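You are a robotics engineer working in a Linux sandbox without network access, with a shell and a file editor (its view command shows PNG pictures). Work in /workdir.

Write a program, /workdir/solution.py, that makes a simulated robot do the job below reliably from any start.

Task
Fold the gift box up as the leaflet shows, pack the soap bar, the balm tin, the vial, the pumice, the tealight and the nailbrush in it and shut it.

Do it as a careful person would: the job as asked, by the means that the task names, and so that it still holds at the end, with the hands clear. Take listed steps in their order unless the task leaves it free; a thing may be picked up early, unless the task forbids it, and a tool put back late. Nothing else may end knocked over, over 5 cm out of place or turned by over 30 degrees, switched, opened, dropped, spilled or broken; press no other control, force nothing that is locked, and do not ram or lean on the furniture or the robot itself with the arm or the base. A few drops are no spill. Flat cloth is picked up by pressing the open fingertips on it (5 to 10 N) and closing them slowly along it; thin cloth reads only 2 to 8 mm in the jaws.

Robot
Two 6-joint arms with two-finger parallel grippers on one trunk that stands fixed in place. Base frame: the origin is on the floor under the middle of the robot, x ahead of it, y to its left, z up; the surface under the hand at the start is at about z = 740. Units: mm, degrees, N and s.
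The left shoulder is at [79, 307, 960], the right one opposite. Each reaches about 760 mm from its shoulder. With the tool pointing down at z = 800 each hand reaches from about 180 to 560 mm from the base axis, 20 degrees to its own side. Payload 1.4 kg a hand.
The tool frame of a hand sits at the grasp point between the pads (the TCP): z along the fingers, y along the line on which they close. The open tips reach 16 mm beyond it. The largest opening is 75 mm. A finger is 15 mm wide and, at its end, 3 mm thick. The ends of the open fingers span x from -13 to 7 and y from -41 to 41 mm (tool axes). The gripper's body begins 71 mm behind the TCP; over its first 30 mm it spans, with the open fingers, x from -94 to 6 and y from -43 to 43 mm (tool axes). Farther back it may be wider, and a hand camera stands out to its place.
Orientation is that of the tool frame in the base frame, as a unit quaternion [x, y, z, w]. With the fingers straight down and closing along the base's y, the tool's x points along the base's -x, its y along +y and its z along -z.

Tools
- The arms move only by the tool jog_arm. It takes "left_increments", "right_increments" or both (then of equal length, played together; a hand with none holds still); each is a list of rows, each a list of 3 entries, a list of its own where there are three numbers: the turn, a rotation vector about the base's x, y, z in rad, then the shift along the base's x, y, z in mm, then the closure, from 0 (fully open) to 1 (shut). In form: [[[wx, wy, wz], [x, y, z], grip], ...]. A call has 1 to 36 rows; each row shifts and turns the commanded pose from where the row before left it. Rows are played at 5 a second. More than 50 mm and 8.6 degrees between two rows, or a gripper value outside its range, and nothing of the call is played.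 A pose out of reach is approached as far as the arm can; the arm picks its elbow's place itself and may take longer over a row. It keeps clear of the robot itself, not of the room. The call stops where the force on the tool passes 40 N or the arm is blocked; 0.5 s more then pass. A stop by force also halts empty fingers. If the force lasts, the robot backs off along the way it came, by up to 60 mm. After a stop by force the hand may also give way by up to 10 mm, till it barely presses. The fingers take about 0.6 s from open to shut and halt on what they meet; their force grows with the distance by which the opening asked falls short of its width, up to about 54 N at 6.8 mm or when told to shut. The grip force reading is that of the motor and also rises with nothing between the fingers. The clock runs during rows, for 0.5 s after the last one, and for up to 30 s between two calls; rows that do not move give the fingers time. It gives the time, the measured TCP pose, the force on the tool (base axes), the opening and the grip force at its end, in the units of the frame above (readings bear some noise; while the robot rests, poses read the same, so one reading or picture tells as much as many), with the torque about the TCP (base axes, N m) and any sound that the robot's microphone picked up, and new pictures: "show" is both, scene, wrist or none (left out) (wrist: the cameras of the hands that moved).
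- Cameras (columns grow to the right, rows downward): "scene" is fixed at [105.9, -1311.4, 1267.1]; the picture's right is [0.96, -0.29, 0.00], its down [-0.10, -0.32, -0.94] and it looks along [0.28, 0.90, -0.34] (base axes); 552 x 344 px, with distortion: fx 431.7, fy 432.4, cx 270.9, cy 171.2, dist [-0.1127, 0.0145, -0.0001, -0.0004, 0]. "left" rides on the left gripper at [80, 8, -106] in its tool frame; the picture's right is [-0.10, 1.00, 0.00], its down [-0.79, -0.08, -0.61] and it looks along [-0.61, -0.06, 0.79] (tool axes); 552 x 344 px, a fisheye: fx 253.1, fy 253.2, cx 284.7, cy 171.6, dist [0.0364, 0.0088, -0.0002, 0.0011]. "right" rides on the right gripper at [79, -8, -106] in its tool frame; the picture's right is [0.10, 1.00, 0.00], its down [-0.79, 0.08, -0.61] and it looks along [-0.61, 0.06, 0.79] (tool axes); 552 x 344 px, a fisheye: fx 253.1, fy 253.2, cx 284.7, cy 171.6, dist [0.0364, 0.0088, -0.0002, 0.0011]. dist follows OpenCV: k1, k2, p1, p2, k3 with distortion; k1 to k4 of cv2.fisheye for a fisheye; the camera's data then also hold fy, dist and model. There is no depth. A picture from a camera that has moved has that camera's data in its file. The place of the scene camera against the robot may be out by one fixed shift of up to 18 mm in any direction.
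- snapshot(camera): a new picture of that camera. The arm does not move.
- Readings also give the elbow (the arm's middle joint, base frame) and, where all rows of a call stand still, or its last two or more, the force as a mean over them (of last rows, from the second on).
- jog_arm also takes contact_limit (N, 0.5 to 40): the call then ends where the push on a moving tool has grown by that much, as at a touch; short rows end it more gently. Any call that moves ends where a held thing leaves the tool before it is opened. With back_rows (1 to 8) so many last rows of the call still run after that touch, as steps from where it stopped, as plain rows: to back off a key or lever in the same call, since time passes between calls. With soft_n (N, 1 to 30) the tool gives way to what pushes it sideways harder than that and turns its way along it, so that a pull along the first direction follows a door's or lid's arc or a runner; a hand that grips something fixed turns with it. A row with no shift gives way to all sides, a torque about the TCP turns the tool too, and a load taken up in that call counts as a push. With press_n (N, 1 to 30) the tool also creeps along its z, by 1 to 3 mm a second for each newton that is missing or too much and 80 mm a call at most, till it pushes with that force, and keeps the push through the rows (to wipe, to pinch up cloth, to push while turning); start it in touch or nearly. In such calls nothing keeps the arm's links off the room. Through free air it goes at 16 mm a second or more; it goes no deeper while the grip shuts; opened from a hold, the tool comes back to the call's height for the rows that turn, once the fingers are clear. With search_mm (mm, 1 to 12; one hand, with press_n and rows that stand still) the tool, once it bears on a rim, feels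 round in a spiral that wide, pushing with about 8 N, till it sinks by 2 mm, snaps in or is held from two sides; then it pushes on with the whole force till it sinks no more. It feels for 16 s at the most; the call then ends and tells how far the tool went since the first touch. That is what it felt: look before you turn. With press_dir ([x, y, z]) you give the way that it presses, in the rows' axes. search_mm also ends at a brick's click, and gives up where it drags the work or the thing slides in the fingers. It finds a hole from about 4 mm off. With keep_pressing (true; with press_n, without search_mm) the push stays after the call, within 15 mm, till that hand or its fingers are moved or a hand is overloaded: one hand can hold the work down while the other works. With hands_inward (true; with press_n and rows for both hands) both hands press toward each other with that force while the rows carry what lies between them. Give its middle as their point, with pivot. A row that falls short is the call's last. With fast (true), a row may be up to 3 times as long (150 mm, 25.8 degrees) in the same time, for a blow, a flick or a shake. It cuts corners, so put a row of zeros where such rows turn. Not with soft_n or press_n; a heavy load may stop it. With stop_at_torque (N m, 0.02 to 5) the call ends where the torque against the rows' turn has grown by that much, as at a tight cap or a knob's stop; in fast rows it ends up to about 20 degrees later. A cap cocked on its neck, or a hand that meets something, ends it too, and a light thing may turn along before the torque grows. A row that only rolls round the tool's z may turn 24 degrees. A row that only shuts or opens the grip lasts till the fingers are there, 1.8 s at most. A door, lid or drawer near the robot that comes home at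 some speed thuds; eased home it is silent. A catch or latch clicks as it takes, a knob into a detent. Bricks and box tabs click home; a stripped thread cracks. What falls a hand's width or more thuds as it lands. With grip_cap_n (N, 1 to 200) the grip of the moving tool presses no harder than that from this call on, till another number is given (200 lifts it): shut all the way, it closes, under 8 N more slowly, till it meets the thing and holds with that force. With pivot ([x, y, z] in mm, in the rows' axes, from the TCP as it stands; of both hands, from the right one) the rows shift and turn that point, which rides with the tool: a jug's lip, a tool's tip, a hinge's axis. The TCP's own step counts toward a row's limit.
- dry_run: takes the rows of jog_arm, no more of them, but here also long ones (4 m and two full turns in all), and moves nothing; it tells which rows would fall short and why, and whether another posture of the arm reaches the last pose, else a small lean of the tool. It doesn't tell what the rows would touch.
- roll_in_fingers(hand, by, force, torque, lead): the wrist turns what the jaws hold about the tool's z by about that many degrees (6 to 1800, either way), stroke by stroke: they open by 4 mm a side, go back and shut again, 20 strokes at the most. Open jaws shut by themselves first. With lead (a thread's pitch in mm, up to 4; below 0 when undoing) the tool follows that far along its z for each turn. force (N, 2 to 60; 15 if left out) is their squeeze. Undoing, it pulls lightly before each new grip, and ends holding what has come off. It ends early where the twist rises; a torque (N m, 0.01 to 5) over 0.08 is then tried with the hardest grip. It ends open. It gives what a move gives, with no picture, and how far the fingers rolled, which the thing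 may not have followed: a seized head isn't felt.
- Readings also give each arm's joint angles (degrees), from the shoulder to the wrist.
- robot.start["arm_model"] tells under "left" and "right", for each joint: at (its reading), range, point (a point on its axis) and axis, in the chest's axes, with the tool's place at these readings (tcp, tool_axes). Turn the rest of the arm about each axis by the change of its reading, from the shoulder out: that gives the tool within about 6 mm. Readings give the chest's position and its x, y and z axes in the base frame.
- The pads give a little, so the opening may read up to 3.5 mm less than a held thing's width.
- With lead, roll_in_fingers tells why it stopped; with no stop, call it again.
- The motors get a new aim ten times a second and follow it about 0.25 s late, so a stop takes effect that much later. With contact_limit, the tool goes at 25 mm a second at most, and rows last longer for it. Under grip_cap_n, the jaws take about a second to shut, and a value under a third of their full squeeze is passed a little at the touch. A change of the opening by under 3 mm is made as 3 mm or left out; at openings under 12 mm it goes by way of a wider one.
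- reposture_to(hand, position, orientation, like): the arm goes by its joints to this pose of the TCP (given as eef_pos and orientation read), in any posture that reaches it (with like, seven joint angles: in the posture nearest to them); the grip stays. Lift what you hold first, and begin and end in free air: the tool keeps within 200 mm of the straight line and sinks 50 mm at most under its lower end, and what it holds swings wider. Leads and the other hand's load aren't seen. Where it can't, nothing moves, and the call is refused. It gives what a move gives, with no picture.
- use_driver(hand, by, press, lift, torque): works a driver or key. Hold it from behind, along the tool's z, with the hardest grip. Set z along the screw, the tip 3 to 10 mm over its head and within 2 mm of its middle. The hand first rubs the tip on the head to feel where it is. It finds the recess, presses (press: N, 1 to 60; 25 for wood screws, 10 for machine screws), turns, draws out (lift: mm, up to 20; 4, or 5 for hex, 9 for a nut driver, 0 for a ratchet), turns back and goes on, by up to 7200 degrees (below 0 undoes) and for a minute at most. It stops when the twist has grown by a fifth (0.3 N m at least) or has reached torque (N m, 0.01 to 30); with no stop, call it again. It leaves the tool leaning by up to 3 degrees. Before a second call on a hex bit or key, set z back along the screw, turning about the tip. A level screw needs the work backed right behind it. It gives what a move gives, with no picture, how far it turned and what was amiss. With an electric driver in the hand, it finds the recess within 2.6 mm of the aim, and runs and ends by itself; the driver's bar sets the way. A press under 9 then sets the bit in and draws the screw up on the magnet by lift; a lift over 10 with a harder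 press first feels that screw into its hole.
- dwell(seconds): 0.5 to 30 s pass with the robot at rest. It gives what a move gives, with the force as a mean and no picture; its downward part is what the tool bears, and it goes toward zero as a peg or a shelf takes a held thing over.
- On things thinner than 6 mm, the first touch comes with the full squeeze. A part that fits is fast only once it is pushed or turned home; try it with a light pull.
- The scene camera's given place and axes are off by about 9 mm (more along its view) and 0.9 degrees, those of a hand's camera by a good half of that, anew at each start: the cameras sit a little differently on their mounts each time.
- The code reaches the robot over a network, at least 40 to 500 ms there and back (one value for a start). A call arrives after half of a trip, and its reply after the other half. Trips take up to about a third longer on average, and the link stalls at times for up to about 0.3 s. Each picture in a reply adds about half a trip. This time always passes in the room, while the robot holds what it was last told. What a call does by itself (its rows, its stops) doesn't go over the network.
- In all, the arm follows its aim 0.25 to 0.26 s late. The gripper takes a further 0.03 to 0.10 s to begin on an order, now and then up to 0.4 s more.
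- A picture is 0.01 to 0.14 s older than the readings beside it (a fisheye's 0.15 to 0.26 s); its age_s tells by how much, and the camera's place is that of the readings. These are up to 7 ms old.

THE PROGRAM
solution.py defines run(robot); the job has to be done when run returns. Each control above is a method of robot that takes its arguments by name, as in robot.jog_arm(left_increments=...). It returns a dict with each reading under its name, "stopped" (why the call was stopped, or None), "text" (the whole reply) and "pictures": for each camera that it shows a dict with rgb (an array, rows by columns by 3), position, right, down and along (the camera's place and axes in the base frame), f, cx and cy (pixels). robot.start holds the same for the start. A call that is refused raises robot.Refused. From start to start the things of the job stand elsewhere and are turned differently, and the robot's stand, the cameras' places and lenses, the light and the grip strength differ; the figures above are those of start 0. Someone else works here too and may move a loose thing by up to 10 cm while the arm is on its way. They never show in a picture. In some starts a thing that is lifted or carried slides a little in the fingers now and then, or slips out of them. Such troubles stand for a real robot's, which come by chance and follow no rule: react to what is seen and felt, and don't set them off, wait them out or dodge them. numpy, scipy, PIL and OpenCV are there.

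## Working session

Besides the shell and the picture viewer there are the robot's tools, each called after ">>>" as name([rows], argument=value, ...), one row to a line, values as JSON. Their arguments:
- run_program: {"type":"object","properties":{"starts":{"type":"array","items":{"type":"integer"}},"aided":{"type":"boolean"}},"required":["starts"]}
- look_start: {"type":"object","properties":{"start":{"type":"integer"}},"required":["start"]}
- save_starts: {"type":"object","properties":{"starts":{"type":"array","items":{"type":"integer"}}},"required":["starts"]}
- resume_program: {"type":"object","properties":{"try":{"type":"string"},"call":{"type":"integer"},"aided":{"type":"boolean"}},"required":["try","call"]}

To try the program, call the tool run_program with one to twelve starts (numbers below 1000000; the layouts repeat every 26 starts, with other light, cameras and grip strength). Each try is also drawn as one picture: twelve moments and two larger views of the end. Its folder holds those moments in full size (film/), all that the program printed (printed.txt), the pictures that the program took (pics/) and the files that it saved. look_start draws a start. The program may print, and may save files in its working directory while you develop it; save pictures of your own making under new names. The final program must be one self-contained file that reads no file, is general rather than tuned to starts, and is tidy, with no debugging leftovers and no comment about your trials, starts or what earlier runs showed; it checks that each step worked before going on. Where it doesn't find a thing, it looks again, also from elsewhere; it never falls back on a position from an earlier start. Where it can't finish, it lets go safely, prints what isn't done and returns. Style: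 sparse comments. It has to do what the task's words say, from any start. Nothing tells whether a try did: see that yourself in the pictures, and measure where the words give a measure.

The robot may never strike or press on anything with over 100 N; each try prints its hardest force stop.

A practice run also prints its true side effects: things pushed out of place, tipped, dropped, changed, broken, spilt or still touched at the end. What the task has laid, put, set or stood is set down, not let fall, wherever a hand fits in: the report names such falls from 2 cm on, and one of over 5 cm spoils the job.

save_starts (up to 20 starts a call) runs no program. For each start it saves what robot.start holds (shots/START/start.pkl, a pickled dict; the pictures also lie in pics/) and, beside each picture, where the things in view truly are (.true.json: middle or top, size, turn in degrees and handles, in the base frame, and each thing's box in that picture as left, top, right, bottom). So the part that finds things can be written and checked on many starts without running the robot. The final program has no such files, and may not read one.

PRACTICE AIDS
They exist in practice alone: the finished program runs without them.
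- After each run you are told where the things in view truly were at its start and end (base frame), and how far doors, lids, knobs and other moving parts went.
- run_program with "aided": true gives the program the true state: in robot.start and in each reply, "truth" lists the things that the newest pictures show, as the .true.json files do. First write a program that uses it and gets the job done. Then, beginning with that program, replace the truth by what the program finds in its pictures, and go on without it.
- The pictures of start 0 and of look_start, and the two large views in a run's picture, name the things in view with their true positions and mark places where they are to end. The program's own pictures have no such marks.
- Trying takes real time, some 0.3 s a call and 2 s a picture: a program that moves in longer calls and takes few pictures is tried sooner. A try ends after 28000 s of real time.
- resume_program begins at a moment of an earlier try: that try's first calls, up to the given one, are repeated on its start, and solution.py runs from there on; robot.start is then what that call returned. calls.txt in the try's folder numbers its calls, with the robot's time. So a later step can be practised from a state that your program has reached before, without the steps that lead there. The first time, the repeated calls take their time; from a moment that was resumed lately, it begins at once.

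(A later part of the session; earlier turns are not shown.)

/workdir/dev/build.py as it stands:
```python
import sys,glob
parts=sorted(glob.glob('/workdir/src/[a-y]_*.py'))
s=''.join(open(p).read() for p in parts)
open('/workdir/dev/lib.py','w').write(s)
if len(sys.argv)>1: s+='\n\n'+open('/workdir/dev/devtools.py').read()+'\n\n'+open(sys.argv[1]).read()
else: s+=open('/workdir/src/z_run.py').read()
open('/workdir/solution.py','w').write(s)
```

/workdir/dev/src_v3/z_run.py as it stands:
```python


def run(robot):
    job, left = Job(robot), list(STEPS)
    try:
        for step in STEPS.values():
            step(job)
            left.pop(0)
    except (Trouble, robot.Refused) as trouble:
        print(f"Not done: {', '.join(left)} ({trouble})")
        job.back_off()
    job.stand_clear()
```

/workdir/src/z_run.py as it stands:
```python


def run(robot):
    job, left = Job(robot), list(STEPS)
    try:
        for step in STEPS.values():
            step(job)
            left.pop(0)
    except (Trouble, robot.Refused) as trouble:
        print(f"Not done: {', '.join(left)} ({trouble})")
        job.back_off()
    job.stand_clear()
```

```bash
cd /workdir && (OMP_NUM_THREADS=1 timeout 560 python dev/ghost.py 0 1 2 3 4 5 6 7 8 9 10 11 12 > tmp/gA.txt 2>&1 &  OMP_NUM_THREADS=1 timeout 560 python dev/ghost.py 13 14 15 16 17 18 19 20 21 22 23 24 25 > tmp/gB.txt 2>&1; wait); cat tmp/gA.txt tmp/gB.txt | cut -c1-520
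```

```text
0 [ 391. -101.   -1.] ok 909s p38 cpu38 |1 r11 r0 l15 l0 |2 slide[350 -40 -5] l12 l12 r152 r12 l152 slide[380 -40 -5] l12 l12 r81 r148 r12 l81 l148 |3 l12 |4 r11 |5 l12 |6 slide[340  0  0] l12 r18 l7 |7 r8 l11 l8 r11 |8 r38 l11 |9 r12 r10 r12 l11 l10 l12 l8 |10 r25 l13
1 [362. -56.  -7.] ok 868s p34 cpu50 |1 r11 r0 l15 l0 |2 l12 r152 r12 l141 l153 l12 r81 r146 r12 l81 l148 |3 l12 |4 r11 |5 l12 |6 slide[335 -10 -5] l12 r23 l10 |7 r8 l11 l9 r11 |8 r31 l11 |9 r12 r12 r10 l8 l12 l12 |10 r24 l11
2 [376. -50. -12.] ok 888s p36 cpu31 |1 r11 r0 l15 l0 |2 slide[350  0  0] l12 l12 r152 r12 l152 slide[370  0  0] l12 l12 r81 r148 r12 l81 l148 |3 l12 |4 r11 |5 l12 |6 slide[340  0  0] l12 r18 l7 |7 r8 l11 l8 r11 |8 r38 l11 |9 r12 r12 r10 l9 l12 l10 |10 r25 l13
3 [342.  39.  22.] ok 887s p36 cpu35 |1 r10 r0 l15 l0 |2 slide[350  0  0] l12 l12 r152 r12 l152 slide[370  0  0] l12 l12 r81 r148 r12 l81 l148 |3 l12 |4 r11 |5 l12 |6 slide[340  0  0] l12 r16 l7 |7 r8 l11 l8 r11 |8 r38 l11 |9 r12 r10 r12 l8 l12 l12 |10 r25 l13
4 [337.  56.  17.] ok 886s p36 cpu35 |1 r10 r0 l15 l0 |2 slide[350 10  0] l12 l12 r154 r12 l147 slide[370  0  0] l12 l12 r81 r148 r12 l81 l148 |3 l12 |4 r11 |5 l12 |6 slide[340  0  0] l12 r13 l7 |7 r8 l11 l8 r11 |8 r38 l11 |9 r12 r10 r12 l12 l10 l8 |10 r25 l13
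5 [379. -36. -32.] ok 893s p36 cpu33 |1 r11 r0 l15 l0 |2 slide[350  0  0] l12 l12 r152 r12 l152 slide[370  0  0] l12 l12 r81 r148 r12 l81 l148 |3 l12 |4 r11 |5 l12 |6 slide[340  0  0] l12 r18 l7 |7 r8 l11 l8 r11 |8 r38 l11 |9 r12 r10 r12 l12 l10 l7 |10 r25 l13
6 [379.   0. -10.] ok 909s p38 cpu31 |1 r11 r0 l15 l0 |2 slide[350  0  0] l12 l12 r152 r12 l152 slide[380  0  0] l12 l12 r81 r148 r12 l81 l148 |3 l12 |4 r11 |5 l12 |6 slide[340  0  0] l12 r17 l7 |7 r8 l11 l8 r11 |8 r38 l11 |9 r12 r10 r10 l12 l10 l12 l12 |10 r25 l13
7 [330.  44. -22.] ok 889s p36 cpu37 |1 r11 r0 l13 l0 |2 slide[350  0  0] l12 l12 r152 r12 l152 slide[370  0  0] l12 l12 r81 r148 r12 l81 l148 |3 l12 |4 r11 |5 l12 |6 slide[340  0  0] l12 r18 l7 |7 r8 l11 l8 r11 |8 r38 l11 |9 r12 r12 r10 l11 l12 l10 |10 r25 l13
8 [ 401. -133.   16.] ok 883s p36 cpu33 |1 r11 r0 l15 l0 |2 slide[350 -30  0] l12 l12 r147 r12 l154 slide[370 -30  0] l12 l12 r86 r148 r12 l76 l147 |3 l12 |4 r11 |5 l12 |6 slide[340 -30  0] l12 l17 r9 |7 r9 l11 l8 r11 |8 r36 l11 |9 r12 r10 r12 l12 l10 l7 |10 r25 l12
9 [ 317. -169.   -9.] ok 906s p35 cpu61 |1 r11 r0 l15 l0 |2 slide[350 -70 -10] l12 l12 r154 r12 l141 l152 l12 r76 r144 r12 l81 l147 |3 l12 |4 l15 |5 l12 |6 slide[340 -50 -5] l12 r23 l7 |7 r9 l9 l8 r11 |8 r41 l9 |9 r12 r10 r12 l8 l12 l12 |10 r27 l13
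10 [361. -64.  -2.] ok 885s p35 cpu37 |1 r11 r0 l15 l0 |2 l12 r142 r153 r12 l146 l12 r86 r147 r12 l71 l147 |3 slide[370 -50  0] l12 l12 |4 r11 |5 l12 |6 slide[340 -10  0] l12 l11 r7 |7 r9 l11 l8 r11 |8 r35 l11 |9 r12 r12 r10 l8 l12 l12 |10 r25 l13
11 [430. -66. -15.] ok 893s p36 cpu28 |1 r11 r0 l15 l0 |2 slide[350 -10 -5] l12 l12 r154 r12 l147 slide[380 -10 -5] l12 l12 r76 r148 r12 l86 l148 |3 l12 |4 r11 |5 l12 |6 slide[340  0  0] l12 r18 l7 |7 r8 l11 l8 r11 |8 r38 l11 |9 r12 r10 r10 l12 l10 l8 |10 r25 l13
12 [364. -45.  11.] ok 886s p36 cpu24 |1 r11 r0 l15 l0 |2 slide[350  0  0] l12 l12 r152 r12 l152 slide[370  0  0] l12 l12 r81 r148 r12 l81 l148 |3 l12 |4 r11 |5 l12 |6 slide[340  0  0] l12 r18 l7 |7 r8 l10 l8 r11 |8 r38 l11 |9 r12 r12 r12 l12 l10 l8 |10 r25 l13
13 [460.  27.  29.] ok 907s p38 cpu36 |1 r11 r0 l15 l0 |2 slide[350  0  0] l12 l12 r152 r12 l152 slide[380  0  0] l12 l12 r81 r148 r12 l81 l148 |3 l12 |4 r11 |5 l12 |6 slide[340  0  0] l12 r18 l7 |7 r8 l11 l8 r11 |8 r38 l11 |9 r12 r10 r12 l12 l10 l12 l12 |10 r25 l13
14 [428. -20.   5.] ok 884s p36 cpu34 |1 r11 r0 l15 l0 |2 slide[350  0  0] l12 l12 r152 r12 l152 slide[380  0  0] l12 l12 r81 r148 r12 l81 l148 |3 l12 |4 r11 |5 l12 |6 slide[340  0  0] l12 r15 l7 |7 r8 l11 l8 r11 |8 r38 l11 |9 r12 r12 r10 l12 l10 l8 |10 r25 l13
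15 [404. -22.   3.] ok 878s p36 cpu34 |1 r11 r0 l15 l0 |2 slide[350 -10  0] l12 l12 r147 r12 l154 slide[370 -10  0] l12 l12 r81 r148 r12 l76 l147 |3 l12 |4 r11 |5 l12 |6 slide[340  0  0] l12 r18 l7 |7 r8 l11 l8 r11 |8 r38 l11 |9 r12 r10 r12 l11 l12 l10 |10 r25 l13
16 [340. -57.  -4.] ok 886s p36 cpu34 |1 r11 r0 l15 l0 |2 slide[350  0  0] l12 l12 r152 r12 l152 slide[370  0  0] l12 l12 r81 r148 r12 l81 l148 |3 l12 |4 r11 |5 l12 |6 slide[340  0  0] l12 r17 l7 |7 r8 l11 l8 r11 |8 r38 l11 |9 r12 r12 r10 l12 l12 l10 |10 r25 l13
17 [390.  77.   4.] ok 886s p36 cpu39 |1 r11 r0 l15 l0 |2 slide[350  0  0] l12 l12 r152 r12 l152 slide[370  0  0] l12 l12 r81 r148 r12 l81 l148 |3 l12 |4 r11 |5 l12 |6 slide[340  0  0] l12 r17 l7 |7 r8 l11 l8 r11 |8 r38 l11 |9 r12 r12 r10 l12 l10 l8 |10 r25 l13
18 [ 337. -144.    2.] ok 895s p37 cpu38 |1 r11 r0 l15 l0 |2 slide[355 -20  0] l12 l12 r147 r12 l154 slide[370 -10  0] l12 l12 r81 r148 r12 l76 l147 |3 l12 |4 r11 |5 l12 |6 slide[340  0  0] l12 l18 r7 |7 slide[340  0 -5] l12 r8 l11 l9 r11 |8 l39 r11 |9 r12 r12 r10 l12 l10 l10 |10 r27 l8
19 [340.  47.   3.] ok 882s p36 cpu33 |1 r10 r0 l10 l0 |2 slide[350  0  0] l12 l12 r152 r12 l152 slide[370  0  0] l12 l12 r81 r148 r12 l81 l148 |3 l12 |4 r11 |5 l12 |6 slide[340  0  0] l12 r17 l7 |7 r8 l11 l8 r11 |8 r38 l11 |9 r12 r10 r12 l12 l12 l10 |10 r25 l13
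20 [ 378. -129.    1.] ok 887s p36 cpu30 |1 r11 r0 l15 l0 |2 slide[350 -10  0] l12 l12 r147 r12 l154 slide[380 -10  0] l12 l12 r81 r148 r12 l81 l148 |3 l12 |4 r11 |5 l12 |6 slide[340 -10  0] l12 r17 l6 |7 r9 l11 l8 r11 |8 r35 l11 |9 r12 r12 r10 l12 l10 l12 |10 r25 l13
21 [390. -24.  14.] ok 930s p40 cpu35 |1 r11 r0 l15 l0 |2 slide[350  0  0] l12 l12 r152 r12 l152 slide[380  0  0] l12 l12 r81 r148 r12 l81 l148 |3 l12 |4 r11 |5 l12 |6 slide[340  0  0] l12 r18 l7 |7 r8 l11 l8 r11 |8 r38 l11 |9 r12 r10 r12 r12 l12 l10 l12 l12 |10 r25 l13
22 [389. -46.  16.] ok 883s p36 cpu34 |1 r11 r0 l15 l0 |2 slide[350  0  0] l12 l12 r152 r12 l152 slide[370  0  0] l12 l12 r81 r148 r12 l81 l148 |3 l12 |4 r11 |5 l12 |6 slide[340  0  0] l12 r18 l7 |7 r8 l11 l8 r11 |8 r38 l11 |9 r12 r10 r12 l8 l12 l3 |10 r25 l13
23 [365.  58. -14.] ok 877s p36 cpu26 |1 r11 r0 l15 l0 |2 slide[350 10  0] l12 l12 r154 r12 l147 slide[370  0  0] l12 l12 r81 r148 r12 l81 l148 |3 l12 |4 r11 |5 l12 |6 slide[340  0  0] l12 r17 l7 |7 r8 l11 l8 r11 |8 r38 l11 |9 r12 r10 r12 l12 l10 l12 |10 r25 l13
24 [ 333. -167.  -13.] ok 898s p36 cpu33 |1 r11 r0 l15 l0 |2 slide[350 -40 -5] l12 l12 r152 r12 l152 l12 r76 r144 r12 l81 l147 |3 slide[370 -50  0] l12 l12 |4 r11 |5 l12 |6 slide[340 -40 -5] l12 r23 l7 |7 r9 l11 l8 r11 |8 r41 l11 |9 r12 r10 r8 l12 l10 l6 |10 r27 l13
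25 [362. -16.  17.] ok 886s p36 cpu28 |1 r11 r0 l15 l0 |2 slide[350  0  0] l12 l12 r152 r12 l152 slide[380  0  0] l12 l12 r81 r148 r12 l81 l148 |3 l12 |4 r11 |5 l12 |6 slide[340  0  0] l12 r18 l7 |7 r8 l11 l8 r11 |8 r38 l11 |9 r12 r10 r12 l12 l12 l11 |10 r25 l13
```

```bash
cd /workdir && python dev/build.py dev/e0.py && cp -r src dev/src_bak_078
```

```text
(no output)
```

>>> run_program(starts=[312,315,317,319,320,321,325,328,329,330,334,336], aided=true)

```text
start 312: the program ran to its end; ended at 1355 s after 579 calls; force stops 0; side effects: none; picture: runs/078_start312/film.png
truly, at the start (base frame, mm): gift box middle [391.0, -101.0, 741.0], turned -90.0 degrees; soap bar middle [638.0, 149.0, 757.0], turned 87.0 degrees; gift box inside top [393.0, -101.0, 743.0], turned -90.0 degrees; balm tin middle [553.0, 159.0, 757.0], turned 73.0 degrees; vial middle [469.0, 170.0, 757.0], turned 80.0 degrees; pumice middle [527.0, -402.0, 757.0], turned -39.0 degrees; tealight middle [483.0, -475.0, 756.0], turned -31.0 degrees; nailbrush middle [439.0, -548.0, 757.0], turned -25.0 degrees; gift box right front ear middle [288.0, -231.0, 741.0], turned to -0.0 degrees (shut 90.0, open 0.0); gift box right side middle [390.0, -232.0, 741.0], turned to 0.0 degrees (shut 90.0, open 0.0); gift box front wall middle [290.0, -100.0, 741.0], turned to -0.0 degrees (shut 90.0, open 0.0); gift box wall top middle [262.0, -100.0, 741.0], turned to -0.0 degrees (shut 90.0, open 0.0); gift box inner wall middle [235.0, -99.0, 741.0], turned to -0.0 degrees (shut 90.0, open 0.0); gift box right back ear middle [491.0, -232.0, 741.0], turned to 0.0 degrees (shut 90.0, open 0.0); yellow t-shirt middle [542.0, 431.0, 773.0], its own corners (two of the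 hem, then the upper outer ends) [[557.0, 475.0, 741.0], [561.0, 420.0, 741.0], [561.0, 332.0, 741.0], [491.0, 476.0, 741.0]], the middle of its top edge [540.0, 401.0, 797.0], 19% lying open; gift box back wall middle [492.0, -101.0, 741.0], turned to -0.0 degrees (shut 90.0, open 0.0)
truly, at the end (base frame, mm): gift box inside top [338.0, -1.0, 743.0], turned -91.0 degrees; yellow t-shirt middle [542.0, 431.0, 773.0], its own corners (two of the hem, then the upper outer ends) [[557.0, 475.0, 741.0], [561.0, 420.0, 741.0], [561.0, 332.0, 741.0], [491.0, 476.0, 741.0]], the middle of its top edge [540.0, 401.0, 797.0], 19% lying open; brush board middle [483.0, -475.0, 744.0], turned -31.0 degrees; gift box left side middle [339.0, 106.0, 766.0], turned to 89.5 degrees (shut 90.0, open 0.0); gift box left lid wing middle [341.0, 102.0, 768.0], turned to 87.9 degrees (shut 90.0, open 0.0); gift box right side middle [334.0, -107.0, 766.0], turned to 89.5 degrees (shut 90.0, open 0.0); gift box right lid wing middle [336.0, -103.0, 768.0], turned to 87.9 degrees (shut 90.0, open 0.0); gift box right front ear middle [261.0, -76.0, 766.0], turned to 89.6 degrees (shut 90.0, open 0.0); soap board middle [553.0, 159.0, 744.0], turned 83.0 degrees; gift box lid middle [341.0, -1.0, 787.0], turned to 92.2 degrees (shut 90.0, open 0.0); gift box wall top middle [263.0, 1.0, 791.0], turned to 82.0 degrees (shut 90.0, open 0.0)
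truly, parts that move: gift box right front ear turns from 90 (shut) to 0 (open) degrees: -0 at the start, -39 to 146.9 on the way, 89.6 at the end; gift box right side turns from 90 (shut) to 0 (open) degrees: 0 at the start, 0 to 149.6 on the way, 89.5 at the end; gift box front wall turns from 90 (shut) to 0 (open) degrees: -0 at the start, -0 to 90.6 on the way, 89.5 at the end; gift box wall top turns from 90 (shut) to 0 (open) degrees: -0 at the start, -0 to 98.5 on the way, 82 at the end; gift box inner wall turns from 90 (shut) to 0 (open) degrees: -0 at the start, -0 to 109.8 on the way, 97.1 at the end; gift box right back ear turns from 90 (shut) to 0 (open) degrees: 0 at the start, -38.9 to 148.3 on the way, 86.6 at the end; gift box back wall turns from 90 (shut) to 0 (open) degrees: -0 at the start, -0.5 to 90.4 on the way, 90.4 at the end; gift box left front ear turns from 90 (shut) to 0 (open) degrees: -0 at the start, -29.2 to 147.4 on the way, 89.6 at the end
0:c55t102 1:c105t232 2:c209t479 3:c225t519 4:c260t592 5:c274t631 6:c308t724 7:c348t840 8:c371t909 9:c548t1270 10:c578t1350

start 315: the program ran to its end; ended at 1583 s after 633 calls; force stops 0; side effects: none; picture: runs/078_start315/film.png
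truly, at the start (base frame, mm): gift box middle [342.0, 39.0, 741.0], turned -69.0 degrees; soap bar middle [406.0, 335.0, 757.0], turned -89.0 degrees; gift box inside top [344.0, 39.0, 743.0], turned -69.0 degrees; balm tin middle [491.0, 331.0, 757.0], turned -103.0 degrees; vial middle [575.0, 326.0, 757.0], turned -96.0 degrees; pumice middle [570.0, -266.0, 757.0], turned -106.0 degrees; tealight middle [486.0, -255.0, 756.0], turned -98.0 degrees; nailbrush middle [402.0, -243.0, 757.0], turned -92.0 degrees; gift box right front ear middle [295.0, -121.0, 741.0], turned to -0.0 degrees (shut 90.0, open 0.0); gift box right side middle [390.0, -83.0, 741.0], turned to 0.0 degrees (shut 90.0, open 0.0); gift box front wall middle [248.0, 2.0, 741.0], turned to -0.0 degrees (shut 90.0, open 0.0); gift box wall top middle [222.0, -8.0, 741.0], turned to -0.0 degrees (shut 90.0, open 0.0); gift box inner wall middle [197.0, -18.0, 741.0], turned to -0.0 degrees (shut 90.0, open 0.0); yellow t-shirt middle [492.0, 631.0, 773.0], its own corners (two of the hem, then the upper outer ends) [[507.0, 675.0, 741.0], [512.0, 620.0, 741.0], [511.0, 532.0, 741.0], [441.0, 676.0, 741.0]], the middle of its top edge [490.0, 601.0, 797.0], 19% lying open; gift box right back ear middle [484.0, -46.0, 741.0], turned to 0.0 degrees (shut 90.0, open 0.0); gift box back wall middle [437.0, 76.0, 741.0], turned to -0.0 degrees (shut 90.0, open 0.0)
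truly, at the end (base frame, mm): gift box middle [342.0, -6.0, 741.0], turned -95.0 degrees; soap bar middle [312.0, 2.0, 752.0], turned 176.0 degrees; gift box inside top [344.0, -6.0, 743.0], turned -95.0 degrees; balm tin middle [379.0, 53.0, 752.0], turned -15.0 degrees; vial middle [320.0, 55.0, 752.0], turned 175.0 degrees; pumice middle [372.0, -9.0, 752.0], turned 175.0 degrees; tealight middle [373.0, -68.0, 751.0], turned -40.0 degrees; nailbrush middle [318.0, -58.0, 752.0], turned 177.0 degrees; gift box right lid wing middle [400.0, -114.0, 845.0], turned to 86.9 degrees (shut 90.0, open 0.0); soap board middle [491.0, 331.0, 744.0], turned -93.0 degrees; gift box left lid wing middle [417.0, 91.0, 845.0], turned to 87.3 degrees (shut 90.0, open 0.0); brush board middle [486.0, -255.0, 744.0], turned -98.0 degrees; muslin middle [505.0, -503.0, 754.0], its own corners [[494.0, -433.0, 741.0], [440.0, -478.0, 741.0], [534.0, -541.0, 767.0], [579.0, -471.0, 741.0]], 22% lying open; gift box right side middle [333.0, -112.0, 766.0], turned to 89.5 degrees (shut 90.0, open 0.0); gift box lid flap middle [386.0, -10.0, 909.0], turned to 92.7 degrees (shut 90.0, open 0.0); gift box left side middle [351.0, 100.0, 766.0], turned to 89.5 degrees (shut 90.0, open 0.0)
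truly, parts that move: gift box right front ear turns from 90 (shut) to 0 (open) degrees: -0 at the start, -28.8 to 146 on the way, 89.6 at the end; gift box right side turns from 90 (shut) to 0 (open) degrees: 0 at the start, 0 to 147.1 on the way, 89.5 at the end; gift box front wall turns from 90 (shut) to 0 (open) degrees: -0 at the start, -0 to 90.6 on the way, 89.5 at the end; gift box wall top turns from 90 (shut) to 0 (open) degrees: -0 at the start, -0 to 98.5 on the way, 78.5 at the end; gift box inner wall turns from 90 (shut) to 0 (open) degrees: -0 at the start, -0 to 109.8 on the way, 100.5 at the end; gift box right back ear turns from 90 (shut) to 0 (open) degrees: 0 at the start, -28.8 to 152.4 on the way, 88.3 at the end; gift box back wall turns from 90 (shut) to 0 (open) degrees: -0 at the start, -0.4 to 85.2 on the way, 51.7 at the end; gift box left side turns from 90 (shut) to 0 (open) degrees: 0 at the start, 0 to 157.9 on the way, 89.5 at the end
  c509 TROUBLE the left hand cannot reach [237. 333.  88.] of the box
  c574 TROUBLE the flap catches on the front wall
  c626 TROUBLE there is no place on the table where the hands have room
  c629 TROUBLE there is no place on the table where the hands have room
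FAILED at 10 Trouble('there is no place on the table where the hands have room')
0:c55t111 1:c106t246 2:c215t521 3:c230t562 4:c266t638 5:c279t675 6:c309t757 7:c349t883 8:c370t952 9:c537t1333

start 317: the program ran to its end; ended at 816 s after 377 calls; force stops 0; side effects: none; picture: runs/078_start317/film.png
truly, at the start (base frame, mm): gift box middle [379.0, -36.0, 741.0], turned -122.0 degrees; soap bar middle [542.0, 309.0, 757.0], turned 130.0 degrees; gift box inside top [380.0, -37.0, 743.0], turned -122.0 degrees; balm tin middle [473.0, 259.0, 757.0], turned 116.0 degrees; vial middle [404.0, 210.0, 757.0], turned 123.0 degrees; pumice middle [522.0, -411.0, 757.0], turned -121.0 degrees; tealight middle [443.0, -377.0, 756.0], turned -113.0 degrees; nailbrush middle [365.0, -344.0, 757.0], turned -107.0 degrees; gift box right back ear middle [395.0, -200.0, 741.0], turned to 0.0 degrees (shut 90.0, open 0.0); gift box right side middle [309.0, -147.0, 741.0], turned to 0.0 degrees (shut 90.0, open 0.0); gift box back wall middle [465.0, -90.0, 741.0], turned to -0.0 degrees (shut 90.0, open 0.0); gift box right lid wing middle [485.0, -244.0, 741.0], turned to 0.0 degrees (shut 90.0, open 0.0); gift box right front ear middle [223.0, -92.0, 741.0], turned to -0.0 degrees (shut 90.0, open 0.0); gift box lid middle [546.0, -140.0, 741.0], turned to 0.0 degrees (shut 90.0, open 0.0); gift box front wall middle [293.0, 18.0, 741.0], turned to -0.0 degrees (shut 90.0, open 0.0); brush board middle [443.0, -377.0, 744.0], turned -113.0 degrees
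truly, at the end (base frame, mm): gift box middle [356.0, -7.0, 742.0], turned -93.0 degrees; soap bar middle [542.0, 309.0, 757.0], turned 130.0 degrees; gift box inside top [358.0, -7.0, 743.0], turned -93.0 degrees; balm tin middle [473.0, 259.0, 757.0], turned 116.0 degrees; vial middle [404.0, 210.0, 757.0], turned 123.0 degrees; pumice middle [522.0, -411.0, 757.0], turned -121.0 degrees; tealight middle [443.0, -377.0, 756.0], turned -113.0 degrees; nailbrush middle [365.0, -344.0, 757.0], turned -107.0 degrees; brush board middle [443.0, -377.0, 744.0], turned -113.0 degrees; soap board middle [473.0, 259.0, 744.0], turned 126.0 degrees; yellow t-shirt middle [492.0, 531.0, 773.0], its own corners (two of the hem, then the upper outer ends) [[507.0, 575.0, 741.0], [512.0, 520.0, 741.0], [511.0, 432.0, 741.0], [441.0, 576.0, 741.0]], the middle of its top edge [490.0, 501.0, 797.0], 19% lying open; gift box right side middle [351.0, -114.0, 766.0], turned to 88.7 degrees (shut 90.0, open 0.0); gift box left side middle [361.0, 100.0, 766.0], turned to 88.7 degrees (shut 90.0, open 0.0); gift box right back ear middle [427.0, -90.0, 767.0], turned to 86.7 degrees (shut 90.0, open 0.0); gift box right front ear middle [279.0, -81.0, 767.0], turned to 89.7 degrees (shut 90.0, open 0.0); gift box left front ear middle [286.0, 74.0, 767.0], turned to 89.7 degrees (shut 90.0, open 0.0)
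truly, parts that move: gift box right back ear turns from 90 (shut) to 0 (open) degrees: 0 at the start, -39 to 148.5 on the way, 86.7 at the end; gift box right side turns from 90 (shut) to 0 (open) degrees: 0 at the start, 0 to 149.5 on the way, 88.7 at the end; gift box back wall turns from 90 (shut) to 0 (open) degrees: -0 at the start, -0.5 to 0.4 on the way, -0.1 at the end; gift box right lid wing turns from 90 (shut) to 0 (open) degrees: 0 at the start, 0 to 0 on the way, 0 at the end; gift box right front ear turns from 90 (shut) to 0 (open) degrees: -0 at the start, -39 to 146.1 on the way, 89.7 at the end; gift box lid turns from 90 (shut) to 0 (open) degrees: 0 at the start, 0 to 0 on the way, -0 at the end; gift box front wall turns from 90 (shut) to 0 (open) degrees: -0 at the start, -0 to 90.7 on the way, 89.5 at the end; gift box inner wall turns from 90 (shut) to 0 (open) degrees: -0 at the start, -0 to 105.4 on the way, 98.3 at the end
  c273 TROUBLE the left hand fell short of where it was sent
  c299 TROUBLE the right hand does not feel the doubled wall between its fingers
  c324 TROUBLE the right hand does not feel the doubled wall between its fingers
  c366 TROUBLE the right hand does not feel the doubled wall between its fingers
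FAILED at 4 Trouble('the right hand does not feel the doubled wall between its fingers')
0:c55t96 1:c114t236 2:c232t507 3:c247t544

start 319: the program ran to its end; ended at 1317 s after 539 calls; force stops 0; side effects: none; picture: runs/078_start319/film.png
truly, at the start (base frame, mm): gift box middle [330.0, 44.0, 741.0], turned -113.0 degrees; soap bar middle [400.0, 270.0, 757.0], turned -53.0 degrees; gift box inside top [332.0, 43.0, 743.0], turned -113.0 degrees; balm tin middle [471.0, 317.0, 757.0], turned -67.0 degrees; vial middle [542.0, 364.0, 757.0], turned -60.0 degrees; pumice middle [387.0, -276.0, 757.0], turned 61.0 degrees; tealight middle [466.0, -307.0, 756.0], turned 69.0 degrees; nailbrush middle [545.0, -338.0, 757.0], turned 75.0 degrees; gift box right back ear middle [373.0, -116.0, 741.0], turned to 0.0 degrees (shut 90.0, open 0.0); gift box right side middle [280.0, -77.0, 741.0], turned to 0.0 degrees (shut 90.0, open 0.0); gift box right lid wing middle [469.0, -145.0, 741.0], turned to 0.0 degrees (shut 90.0, open 0.0); gift box right front ear middle [186.0, -38.0, 741.0], turned to -0.0 degrees (shut 90.0, open 0.0); gift box back wall middle [424.0, 5.0, 741.0], turned to -0.0 degrees (shut 90.0, open 0.0); gift box lid middle [513.0, -32.0, 741.0], turned to 0.0 degrees (shut 90.0, open 0.0); gift box front wall middle [237.0, 83.0, 741.0], turned to -0.0 degrees (shut 90.0, open 0.0); brush board middle [466.0, -307.0, 744.0], turned 69.0 degrees
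truly, at the end (base frame, mm): gift box inside top [346.0, 3.0, 743.0], turned -87.0 degrees; brush board middle [466.0, -307.0, 744.0], turned 69.0 degrees; soap board middle [471.0, 317.0, 744.0], turned -57.0 degrees; gift box left side middle [338.0, 109.0, 766.0], turned to 89.5 degrees (shut 90.0, open 0.0); gift box left lid wing middle [341.0, 106.0, 768.0], turned to 87.9 degrees (shut 90.0, open 0.0); gift box right side middle [351.0, -104.0, 766.0], turned to 89.5 degrees (shut 90.0, open 0.0); gift box right lid wing middle [353.0, -100.0, 768.0], turned to 87.9 degrees (shut 90.0, open 0.0); muslin middle [505.0, -553.0, 754.0], its own corners [[494.0, -483.0, 741.0], [440.0, -528.0, 741.0], [534.0, -591.0, 767.0], [579.0, -521.0, 741.0]], 22% lying open; yellow t-shirt middle [492.0, 581.0, 773.0], its own corners (two of the hem, then the upper outer ends) [[507.0, 625.0, 741.0], [512.0, 570.0, 741.0], [511.0, 482.0, 741.0], [441.0, 626.0, 741.0]], the middle of its top edge [490.0, 551.0, 797.0], 19% lying open; gift box right front ear middle [276.0, -79.0, 766.0], turned to 89.6 degrees (shut 90.0, open 0.0); gift box lid middle [349.0, 3.0, 787.0], turned to 92.2 degrees (shut 90.0, open 0.0); gift box wall top middle [271.0, -1.0, 791.0], turned to 86.4 degrees (shut 90.0, open 0.0); gift box inner wall middle [275.0, -1.0, 767.0], turned to 92.7 degrees (shut 90.0, open 0.0); gift box back wall middle [421.0, 7.0, 766.0], turned to 90.5 degrees (shut 90.0, open 0.0); gift box front wall middle [268.0, -2.0, 766.0], turned to 89.4 degrees (shut 90.0, open 0.0); gift box lid flap middle [278.0, -1.0, 764.0], turned to 88.1 degrees (shut 90.0, open 0.0)
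truly, parts that move: gift box right back ear turns from 90 (shut) to 0 (open) degrees: 0 at the start, -32.9 to 146.5 on the way, 86.9 at the end; gift box right side turns from 90 (shut) to 0 (open) degrees: 0 at the start, 0 to 148 on the way, 89.5 at the end; gift box right lid wing turns from 90 (shut) to 0 (open) degrees: 0 at the start, 0 to 148.5 on the way, 87.9 at the end; gift box right front ear turns from 90 (shut) to 0 (open) degrees: -0 at the start, -33 to 147.1 on the way, 89.6 at the end; gift box back wall turns from 90 (shut) to 0 (open) degrees: -0 at the start, -0.3 to 90.5 on the way, 90.5 at the end; gift box lid turns from 90 (shut) to 0 (open) degrees: 0 at the start, -0.6 to 92.2 on the way, 92.2 at the end; gift box front wall turns from 90 (shut) to 0 (open) degrees: -0 at the start, -0 to 90.7 on the way, 89.4 at the end; gift box left front ear turns from 90 (shut) to 0 (open) degrees: -0 at the start, -33.6 to 147.2 on the way, 89.6 at the end
0:c55t103 1:c105t249 2:c214t530 3:c230t572 4:c262t640 5:c276t678 6:c306t760 7:c347t878 8:c368t943 9:c507t1231 10:c538t1312

start 320: the program ran to its end; ended at 1296 s after 546 calls; force stops 0; side effects: none; picture: runs/078_start320/film.png
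truly, at the start (base frame, mm): gift box middle [401.0, -133.0, 741.0], turned -74.0 degrees; soap bar middle [419.0, 145.0, 757.0], turned 16.0 degrees; gift box inside top [403.0, -132.0, 743.0], turned -74.0 degrees; balm tin middle [402.0, 228.0, 757.0], turned 2.0 degrees; vial middle [385.0, 311.0, 757.0], turned 9.0 degrees; pumice middle [520.0, -343.0, 757.0], turned -23.0 degrees; tealight middle [499.0, -425.0, 756.0], turned -15.0 degrees; nailbrush middle [477.0, -507.0, 757.0], turned -9.0 degrees; gift box left front ear middle [266.0, -36.0, 741.0], turned to -0.0 degrees (shut 90.0, open 0.0); gift box left side middle [364.0, -7.0, 741.0], turned to 0.0 degrees (shut 90.0, open 0.0); gift box left back ear middle [461.0, 21.0, 741.0], turned to 0.0 degrees (shut 90.0, open 0.0); soap board middle [402.0, 228.0, 744.0], turned 12.0 degrees; gift box front wall middle [304.0, -161.0, 741.0], turned to -0.0 degrees (shut 90.0, open 0.0); gift box wall top middle [277.0, -169.0, 741.0], turned to -0.0 degrees (shut 90.0, open 0.0); gift box inner wall middle [251.0, -177.0, 741.0], turned to 0.0 degrees (shut 90.0, open 0.0); gift box right front ear middle [340.0, -287.0, 741.0], turned to -0.0 degrees (shut 90.0, open 0.0)
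truly, at the end (base frame, mm): gift box middle [339.0, -31.0, 741.0], turned -90.0 degrees; soap bar middle [308.0, -25.0, 752.0], turned -1.0 degrees; gift box inside top [340.0, -31.0, 743.0], turned -90.0 degrees; balm tin middle [373.0, 29.0, 752.0], turned 91.0 degrees; vial middle [321.0, 24.0, 752.0], turned -3.0 degrees; pumice middle [370.0, -35.0, 752.0], turned -1.0 degrees; tealight middle [373.0, -94.0, 751.0], turned 103.0 degrees; nailbrush middle [315.0, -90.0, 752.0], turned -1.0 degrees; soap board middle [402.0, 228.0, 744.0], turned 12.0 degrees; yellow t-shirt middle [492.0, 481.0, 773.0], its own corners (two of the hem, then the upper outer ends) [[507.0, 525.0, 741.0], [512.0, 470.0, 741.0], [511.0, 382.0, 741.0], [441.0, 526.0, 741.0]], the middle of its top edge [490.0, 451.0, 797.0], 19% lying open; brush board middle [499.0, -425.0, 744.0], turned -15.0 degrees; gift box right side middle [338.0, -138.0, 766.0], turned to 89.6 degrees (shut 90.0, open 0.0); gift box right lid wing middle [340.0, -134.0, 768.0], turned to 87.9 degrees (shut 90.0, open 0.0); gift box right back ear middle [410.0, -111.0, 766.0], turned to 91.5 degrees (shut 90.0, open 0.0); gift box right front ear middle [264.0, -108.0, 766.0], turned to 89.6 degrees (shut 90.0, open 0.0); gift box left side middle [339.0, 76.0, 766.0], turned to 89.6 degrees (shut 90.0, open 0.0)
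truly, parts that move: gift box left front ear turns from 90 (shut) to 0 (open) degrees: -0 at the start, -33.9 to 147 on the way, 89.6 at the end; gift box left side turns from 90 (shut) to 0 (open) degrees: 0 at the start, 0 to 148.2 on the way, 89.6 at the end; gift box left back ear turns from 90 (shut) to 0 (open) degrees: 0 at the start, -33.8 to 149.7 on the way, 87.5 at the end; gift box front wall turns from 90 (shut) to 0 (open) degrees: -0 at the start, -0 to 90.6 on the way, 89.4 at the end; gift box wall top turns from 90 (shut) to 0 (open) degrees: -0 at the start, -0 to 98.3 on the way, 84.1 at the end; gift box inner wall turns from 90 (shut) to 0 (open) degrees: 0 at the start, 0 to 110.6 on the way, 95 at the end; gift box right front ear turns from 90 (shut) to 0 (open) degrees: -0 at the start, -35.5 to 147 on the way, 89.6 at the end; gift box right side turns from 90 (shut) to 0 (open) degrees: 0 at the start, 0 to 148.7 on the way, 89.6 at the end
0:c55t101 1:c103t226 2:c220t510 3:c237t552 4:c274t628 5:c288t666 6:c317t744 7:c357t861 8:c379t932 9:c514t1206 10:c545t1292

start 321: the program ran to its end; ended at 1534 s after 646 calls; force stops 0; side effects: none; picture: runs/078_start321/film.png
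truly, at the start (base frame, mm): gift box middle [317.0, -169.0, 741.0], turned -99.0 degrees; soap bar middle [358.0, 175.0, 757.0], turned -107.0 degrees; gift box inside top [318.0, -169.0, 743.0], turned -99.0 degrees; balm tin middle [437.0, 144.0, 757.0], turned -121.0 degrees; vial middle [515.0, 113.0, 757.0], turned -114.0 degrees; pumice middle [521.0, -443.0, 757.0], turned -82.0 degrees; tealight middle [439.0, -466.0, 756.0], turned -74.0 degrees; nailbrush middle [358.0, -489.0, 757.0], turned -68.0 degrees; gift box left front ear middle [236.0, -24.0, 741.0], turned to -0.0 degrees (shut 90.0, open 0.0); gift box right side middle [296.0, -298.0, 741.0], turned to 0.0 degrees (shut 90.0, open 0.0); gift box left side middle [337.0, -39.0, 741.0], turned to 0.0 degrees (shut 90.0, open 0.0); gift box right back ear middle [396.0, -314.0, 741.0], turned to 0.0 degrees (shut 90.0, open 0.0); gift box front wall middle [217.0, -153.0, 741.0], turned to -0.0 degrees (shut 90.0, open 0.0); gift box back wall middle [417.0, -185.0, 741.0], turned to -0.0 degrees (shut 90.0, open 0.0); gift box wall top middle [189.0, -149.0, 741.0], turned to -0.0 degrees (shut 90.0, open 0.0); gift box right front ear middle [195.0, -282.0, 741.0], turned to -0.0 degrees (shut 90.0, open 0.0)
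truly, at the end (base frame, mm): gift box middle [324.0, -37.0, 741.0], turned -93.0 degrees; soap bar middle [290.0, -31.0, 752.0], turned 176.0 degrees; gift box inside top [325.0, -37.0, 743.0], turned -93.0 degrees; balm tin middle [358.0, 21.0, 752.0], turned -6.0 degrees; vial middle [297.0, 25.0, 752.0], turned 176.0 degrees; pumice middle [352.0, -44.0, 752.0], turned -4.0 degrees; tealight middle [352.0, -100.0, 751.0], turned 45.0 degrees; nailbrush middle [291.0, -96.0, 752.0], turned -4.0 degrees; yellow t-shirt middle [492.0, 431.0, 773.0], its own corners (two of the hem, then the upper outer ends) [[507.0, 475.0, 741.0], [511.0, 420.0, 741.0], [511.0, 332.0, 741.0], [441.0, 476.0, 741.0]], the middle of its top edge [490.0, 401.0, 797.0], 19% lying open; brush board middle [439.0, -466.0, 744.0], turned -74.0 degrees; gift box right lid wing middle [321.0, -139.0, 772.0], turned to 87.8 degrees (shut 90.0, open 0.0); gift box right side middle [317.0, -143.0, 766.0], turned to 89.6 degrees (shut 90.0, open 0.0); gift box right back ear middle [392.0, -120.0, 766.0], turned to 89.5 degrees (shut 90.0, open 0.0); gift box right front ear middle [246.0, -109.0, 766.0], turned to 89.6 degrees (shut 90.0, open 0.0); soap board middle [437.0, 144.0, 744.0], turned -111.0 degrees; gift box left lid wing middle [333.0, 66.0, 772.0], turned to 87.8 degrees (shut 90.0, open 0.0)
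truly, parts that move: gift box left front ear turns from 90 (shut) to 0 (open) degrees: -0 at the start, -37.4 to 145.9 on the way, 89.6 at the end; gift box right side turns from 90 (shut) to 0 (open) degrees: 0 at the start, 0 to 153.8 on the way, 89.6 at the end; gift box left side turns from 90 (shut) to 0 (open) degrees: 0 at the start, 0 to 149.1 on the way, 88.9 at the end; gift box right back ear turns from 90 (shut) to 0 (open) degrees: 0 at the start, -54.5 to 150.8 on the way, 89.5 at the end; gift box front wall turns from 90 (shut) to 0 (open) degrees: -0 at the start, -0 to 90.6 on the way, 89.4 at the end; gift box back wall turns from 90 (shut) to 0 (open) degrees: -0 at the start, -0.3 to 88 on the way, 88 at the end; gift box wall top turns from 90 (shut) to 0 (open) degrees: -0 at the start, -0 to 98.3 on the way, 83.4 at the end; gift box right front ear turns from 90 (shut) to 0 (open) degrees: -0 at the start, -54.5 to 146.1 on the way, 89.6 at the end
  c560 TROUBLE the left hand cannot reach [190. 158.  88.] of the box
  c575 TROUBLE the left hand cannot reach [193. 157.  88.] of the box
  c590 TROUBLE the left hand cannot reach [196. 156.  88.] of the box
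0:c55t99 1:c104t226 2:c219t516 3:c234t559 4:c272t637 5:c286t677 6:c335t814 7:c390t970 8:c412t1039 9:c614t1446 10:c645t1530

start 325: the program ran to its end; ended at 881 s after 339 calls; force stops 0; side effects: none; picture: runs/078_start325/film.png
truly, at the start (base frame, mm): gift box middle [460.0, 27.0, 741.0], turned -61.0 degrees; soap bar middle [678.0, 344.0, 757.0], turned 100.0 degrees; gift box inside top [461.0, 27.0, 743.0], turned -61.0 degrees; balm tin middle [593.0, 335.0, 757.0], turned 86.0 degrees; vial middle [509.0, 326.0, 757.0], turned 93.0 degrees; pumice middle [652.0, -252.0, 757.0], turned -62.0 degrees; tealight middle [583.0, -301.0, 756.0], turned -54.0 degrees; nailbrush middle [513.0, -350.0, 757.0], turned -48.0 degrees; muslin middle [605.0, -553.0, 754.0], its own corners [[594.0, -483.0, 741.0], [540.0, -528.0, 741.0], [634.0, -591.0, 767.0], [679.0, -521.0, 741.0]], 22% lying open; brush board middle [583.0, -301.0, 744.0], turned -54.0 degrees; yellow t-shirt middle [592.0, 581.0, 773.0], its own corners (two of the hem, then the upper outer ends) [[607.0, 625.0, 741.0], [612.0, 570.0, 741.0], [611.0, 482.0, 741.0], [541.0, 626.0, 741.0]], the middle of its top edge [590.0, 551.0, 797.0], 19% lying open; gift box right front ear middle [433.0, -138.0, 741.0], turned to -0.0 degrees (shut 90.0, open 0.0); gift box left side middle [397.0, 141.0, 741.0], turned to 0.0 degrees (shut 90.0, open 0.0); gift box left back ear middle [485.0, 190.0, 741.0], turned to 0.0 degrees (shut 90.0, open 0.0); soap board middle [593.0, 335.0, 744.0], turned 96.0 degrees
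truly, at the end (base frame, mm): gift box middle [358.0, 4.0, 741.0], turned -90.0 degrees; soap bar middle [678.0, 344.0, 757.0], turned 100.0 degrees; gift box inside top [360.0, 4.0, 743.0], turned -90.0 degrees; balm tin middle [593.0, 335.0, 757.0], turned 86.0 degrees; vial middle [509.0, 326.0, 757.0], turned 93.0 degrees; pumice middle [652.0, -252.0, 757.0], turned -62.0 degrees; tealight middle [583.0, -301.0, 756.0], turned -54.0 degrees; nailbrush middle [513.0, -350.0, 757.0], turned -48.0 degrees; gift box left lid wing middle [505.0, 124.0, 841.0], turned to 1.4 degrees (shut 90.0, open 0.0); gift box right lid wing middle [488.0, -100.0, 850.0], turned to 86.7 degrees (shut 90.0, open 0.0); gift box left side middle [358.0, 111.0, 766.0], turned to 88.9 degrees (shut 90.0, open 0.0); gift box right side middle [357.0, -103.0, 766.0], turned to 88.9 degrees (shut 90.0, open 0.0); gift box left front ear middle [285.0, 82.0, 767.0], turned to 89.6 degrees (shut 90.0, open 0.0); soap board middle [593.0, 335.0, 744.0], turned 96.0 degrees; brush board middle [583.0, -301.0, 744.0], turned -54.0 degrees; gift box left back ear middle [434.0, 83.0, 766.0], turned to 85.6 degrees (shut 90.0, open 0.0)
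truly, parts that move: gift box right front ear turns from 90 (shut) to 0 (open) degrees: -0 at the start, -22.5 to 147.3 on the way, 89.6 at the end; gift box left side turns from 90 (shut) to 0 (open) degrees: 0 at the start, 0 to 148 on the way, 88.9 at the end; gift box left back ear turns from 90 (shut) to 0 (open) degrees: 0 at the start, -32.5 to 146.4 on the way, 85.6 at the end; gift box left front ear turns from 90 (shut) to 0 (open) degrees: -0 at the start, -32.5 to 146.9 on the way, 89.6 at the end; gift box front wall turns from 90 (shut) to 0 (open) degrees: -0 at the start, -0 to 90.6 on the way, 89.4 at the end; gift box wall top turns from 90 (shut) to 0 (open) degrees: -0 at the start, -0 to 98.4 on the way, 82.5 at the end; gift box inner wall turns from 90 (shut) to 0 (open) degrees: -0 at the start, -0 to 108.1 on the way, 96.5 at the end; gift box left lid wing turns from 90 (shut) to 0 (open) degrees: 0 at the start, 0 to 5.1 on the way, 1.4 at the end
  c325 TROUBLE there is no place on the table where the hands have room
  c329 TROUBLE there is no place on the table where the hands have room
  c332 TROUBLE there is no place on the table where the hands have room
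  c335 TROUBLE there is no place on the table where the hands have room
FAILED at 7 Trouble('there is no place on the table where the hands have room')
0:c55t110 1:c106t241 2:c215t516 3:c230t556 4:c263t627 5:c276t662 6:c305t744

start 328: the program ran to its end; ended at 1358 s after 579 calls; force stops 0; side effects: none; picture: runs/078_start328/film.png
truly, at the start (base frame, mm): gift box middle [340.0, -57.0, 741.0], turned -94.0 degrees; soap bar middle [382.0, 328.0, 757.0], turned -130.0 degrees; gift box inside top [341.0, -57.0, 743.0], turned -94.0 degrees; balm tin middle [443.0, 269.0, 757.0], turned -144.0 degrees; vial middle [503.0, 210.0, 757.0], turned -137.0 degrees; pumice middle [396.0, -337.0, 757.0], turned 94.0 degrees; tealight middle [479.0, -319.0, 756.0], turned 102.0 degrees; nailbrush middle [562.0, -301.0, 757.0], turned 108.0 degrees; gift box left front ear middle [247.0, 81.0, 741.0], turned to -0.0 degrees (shut 90.0, open 0.0); gift box left side middle [349.0, 74.0, 741.0], turned to 0.0 degrees (shut 90.0, open 0.0); gift box front wall middle [239.0, -50.0, 741.0], turned to -0.0 degrees (shut 90.0, open 0.0); gift box wall top middle [211.0, -48.0, 741.0], turned to -0.0 degrees (shut 90.0, open 0.0); gift box inner wall middle [184.0, -46.0, 741.0], turned to -0.0 degrees (shut 90.0, open 0.0); muslin middle [505.0, -603.0, 754.0], its own corners [[494.0, -533.0, 741.0], [440.0, -578.0, 741.0], [534.0, -641.0, 767.0], [579.0, -571.0, 741.0]], 22% lying open; gift box left back ear middle [449.0, 67.0, 741.0], turned to 0.0 degrees (shut 90.0, open 0.0); gift box back wall middle [441.0, -64.0, 741.0], turned to -0.0 degrees (shut 90.0, open 0.0)
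truly, at the end (base frame, mm): gift box inside top [343.0, -1.0, 743.0], turned -85.0 degrees; tealight middle [307.0, -66.0, 751.0], turned -138.0 degrees; soap board middle [443.0, 269.0, 744.0], turned -134.0 degrees; brush board middle [479.0, -319.0, 744.0], turned 102.0 degrees; yellow t-shirt middle [492.0, 531.0, 773.0], its own corners (two of the hem, then the upper outer ends) [[507.0, 575.0, 741.0], [512.0, 520.0, 741.0], [511.0, 432.0, 741.0], [441.0, 576.0, 741.0]], the middle of its top edge [490.0, 501.0, 797.0], 19% lying open; gift box left lid wing middle [336.0, 102.0, 772.0], turned to 87.8 degrees (shut 90.0, open 0.0); gift box left side middle [332.0, 105.0, 766.0], turned to 89.7 degrees (shut 90.0, open 0.0); gift box right lid wing middle [354.0, -103.0, 772.0], turned to 87.8 degrees (shut 90.0, open 0.0); gift box right side middle [351.0, -107.0, 766.0], turned to 89.7 degrees (shut 90.0, open 0.0); gift box right front ear middle [275.0, -84.0, 766.0], turned to 89.6 degrees (shut 90.0, open 0.0); muslin middle [505.0, -603.0, 754.0], its own corners [[494.0, -533.0, 741.0], [440.0, -578.0, 741.0], [534.0, -641.0, 767.0], [579.0, -571.0, 741.0]], 22% lying open; gift box lid middle [349.0, 0.0, 791.0], turned to 92.2 degrees (shut 90.0, open 0.0); gift box wall top middle [268.0, -7.0, 791.0], turned to 83.0 degrees (shut 90.0, open 0.0)
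truly, parts that move: gift box left front ear turns from 90 (shut) to 0 (open) degrees: -0 at the start, -35.6 to 147.4 on the way, 89.6 at the end; gift box left side turns from 90 (shut) to 0 (open) degrees: 0 at the start, 0 to 148.7 on the way, 89.7 at the end; gift box front wall turns from 90 (shut) to 0 (open) degrees: -0 at the start, -0 to 90.6 on the way, 89.5 at the end; gift box wall top turns from 90 (shut) to 0 (open) degrees: -0 at the start, -0 to 98.4 on the way, 83 at the end; gift box inner wall turns from 90 (shut) to 0 (open) degrees: -0 at the start, -0 to 110.2 on the way, 96.1 at the end; gift box left back ear turns from 90 (shut) to 0 (open) degrees: 0 at the start, -35.5 to 152.9 on the way, 89.4 at the end; gift box back wall turns from 90 (shut) to 0 (open) degrees: -0 at the start, -0.4 to 87.4 on the way, 87.4 at the end; gift box right side turns from 90 (shut) to 0 (open) degrees: 0 at the start, 0 to 149 on the way, 89.7 at the end
0:c55t101 1:c106t229 2:c227t527 3:c243t567 4:c278t646 5:c292t683 6:c325t762 7:c377t906 8:c399t969 9:c549t1276 10:c578t1354

start 329: the program ran to its end; ended at 1518 s after 609 calls; force stops 0; side effects: none; picture: runs/078_start329/film.png
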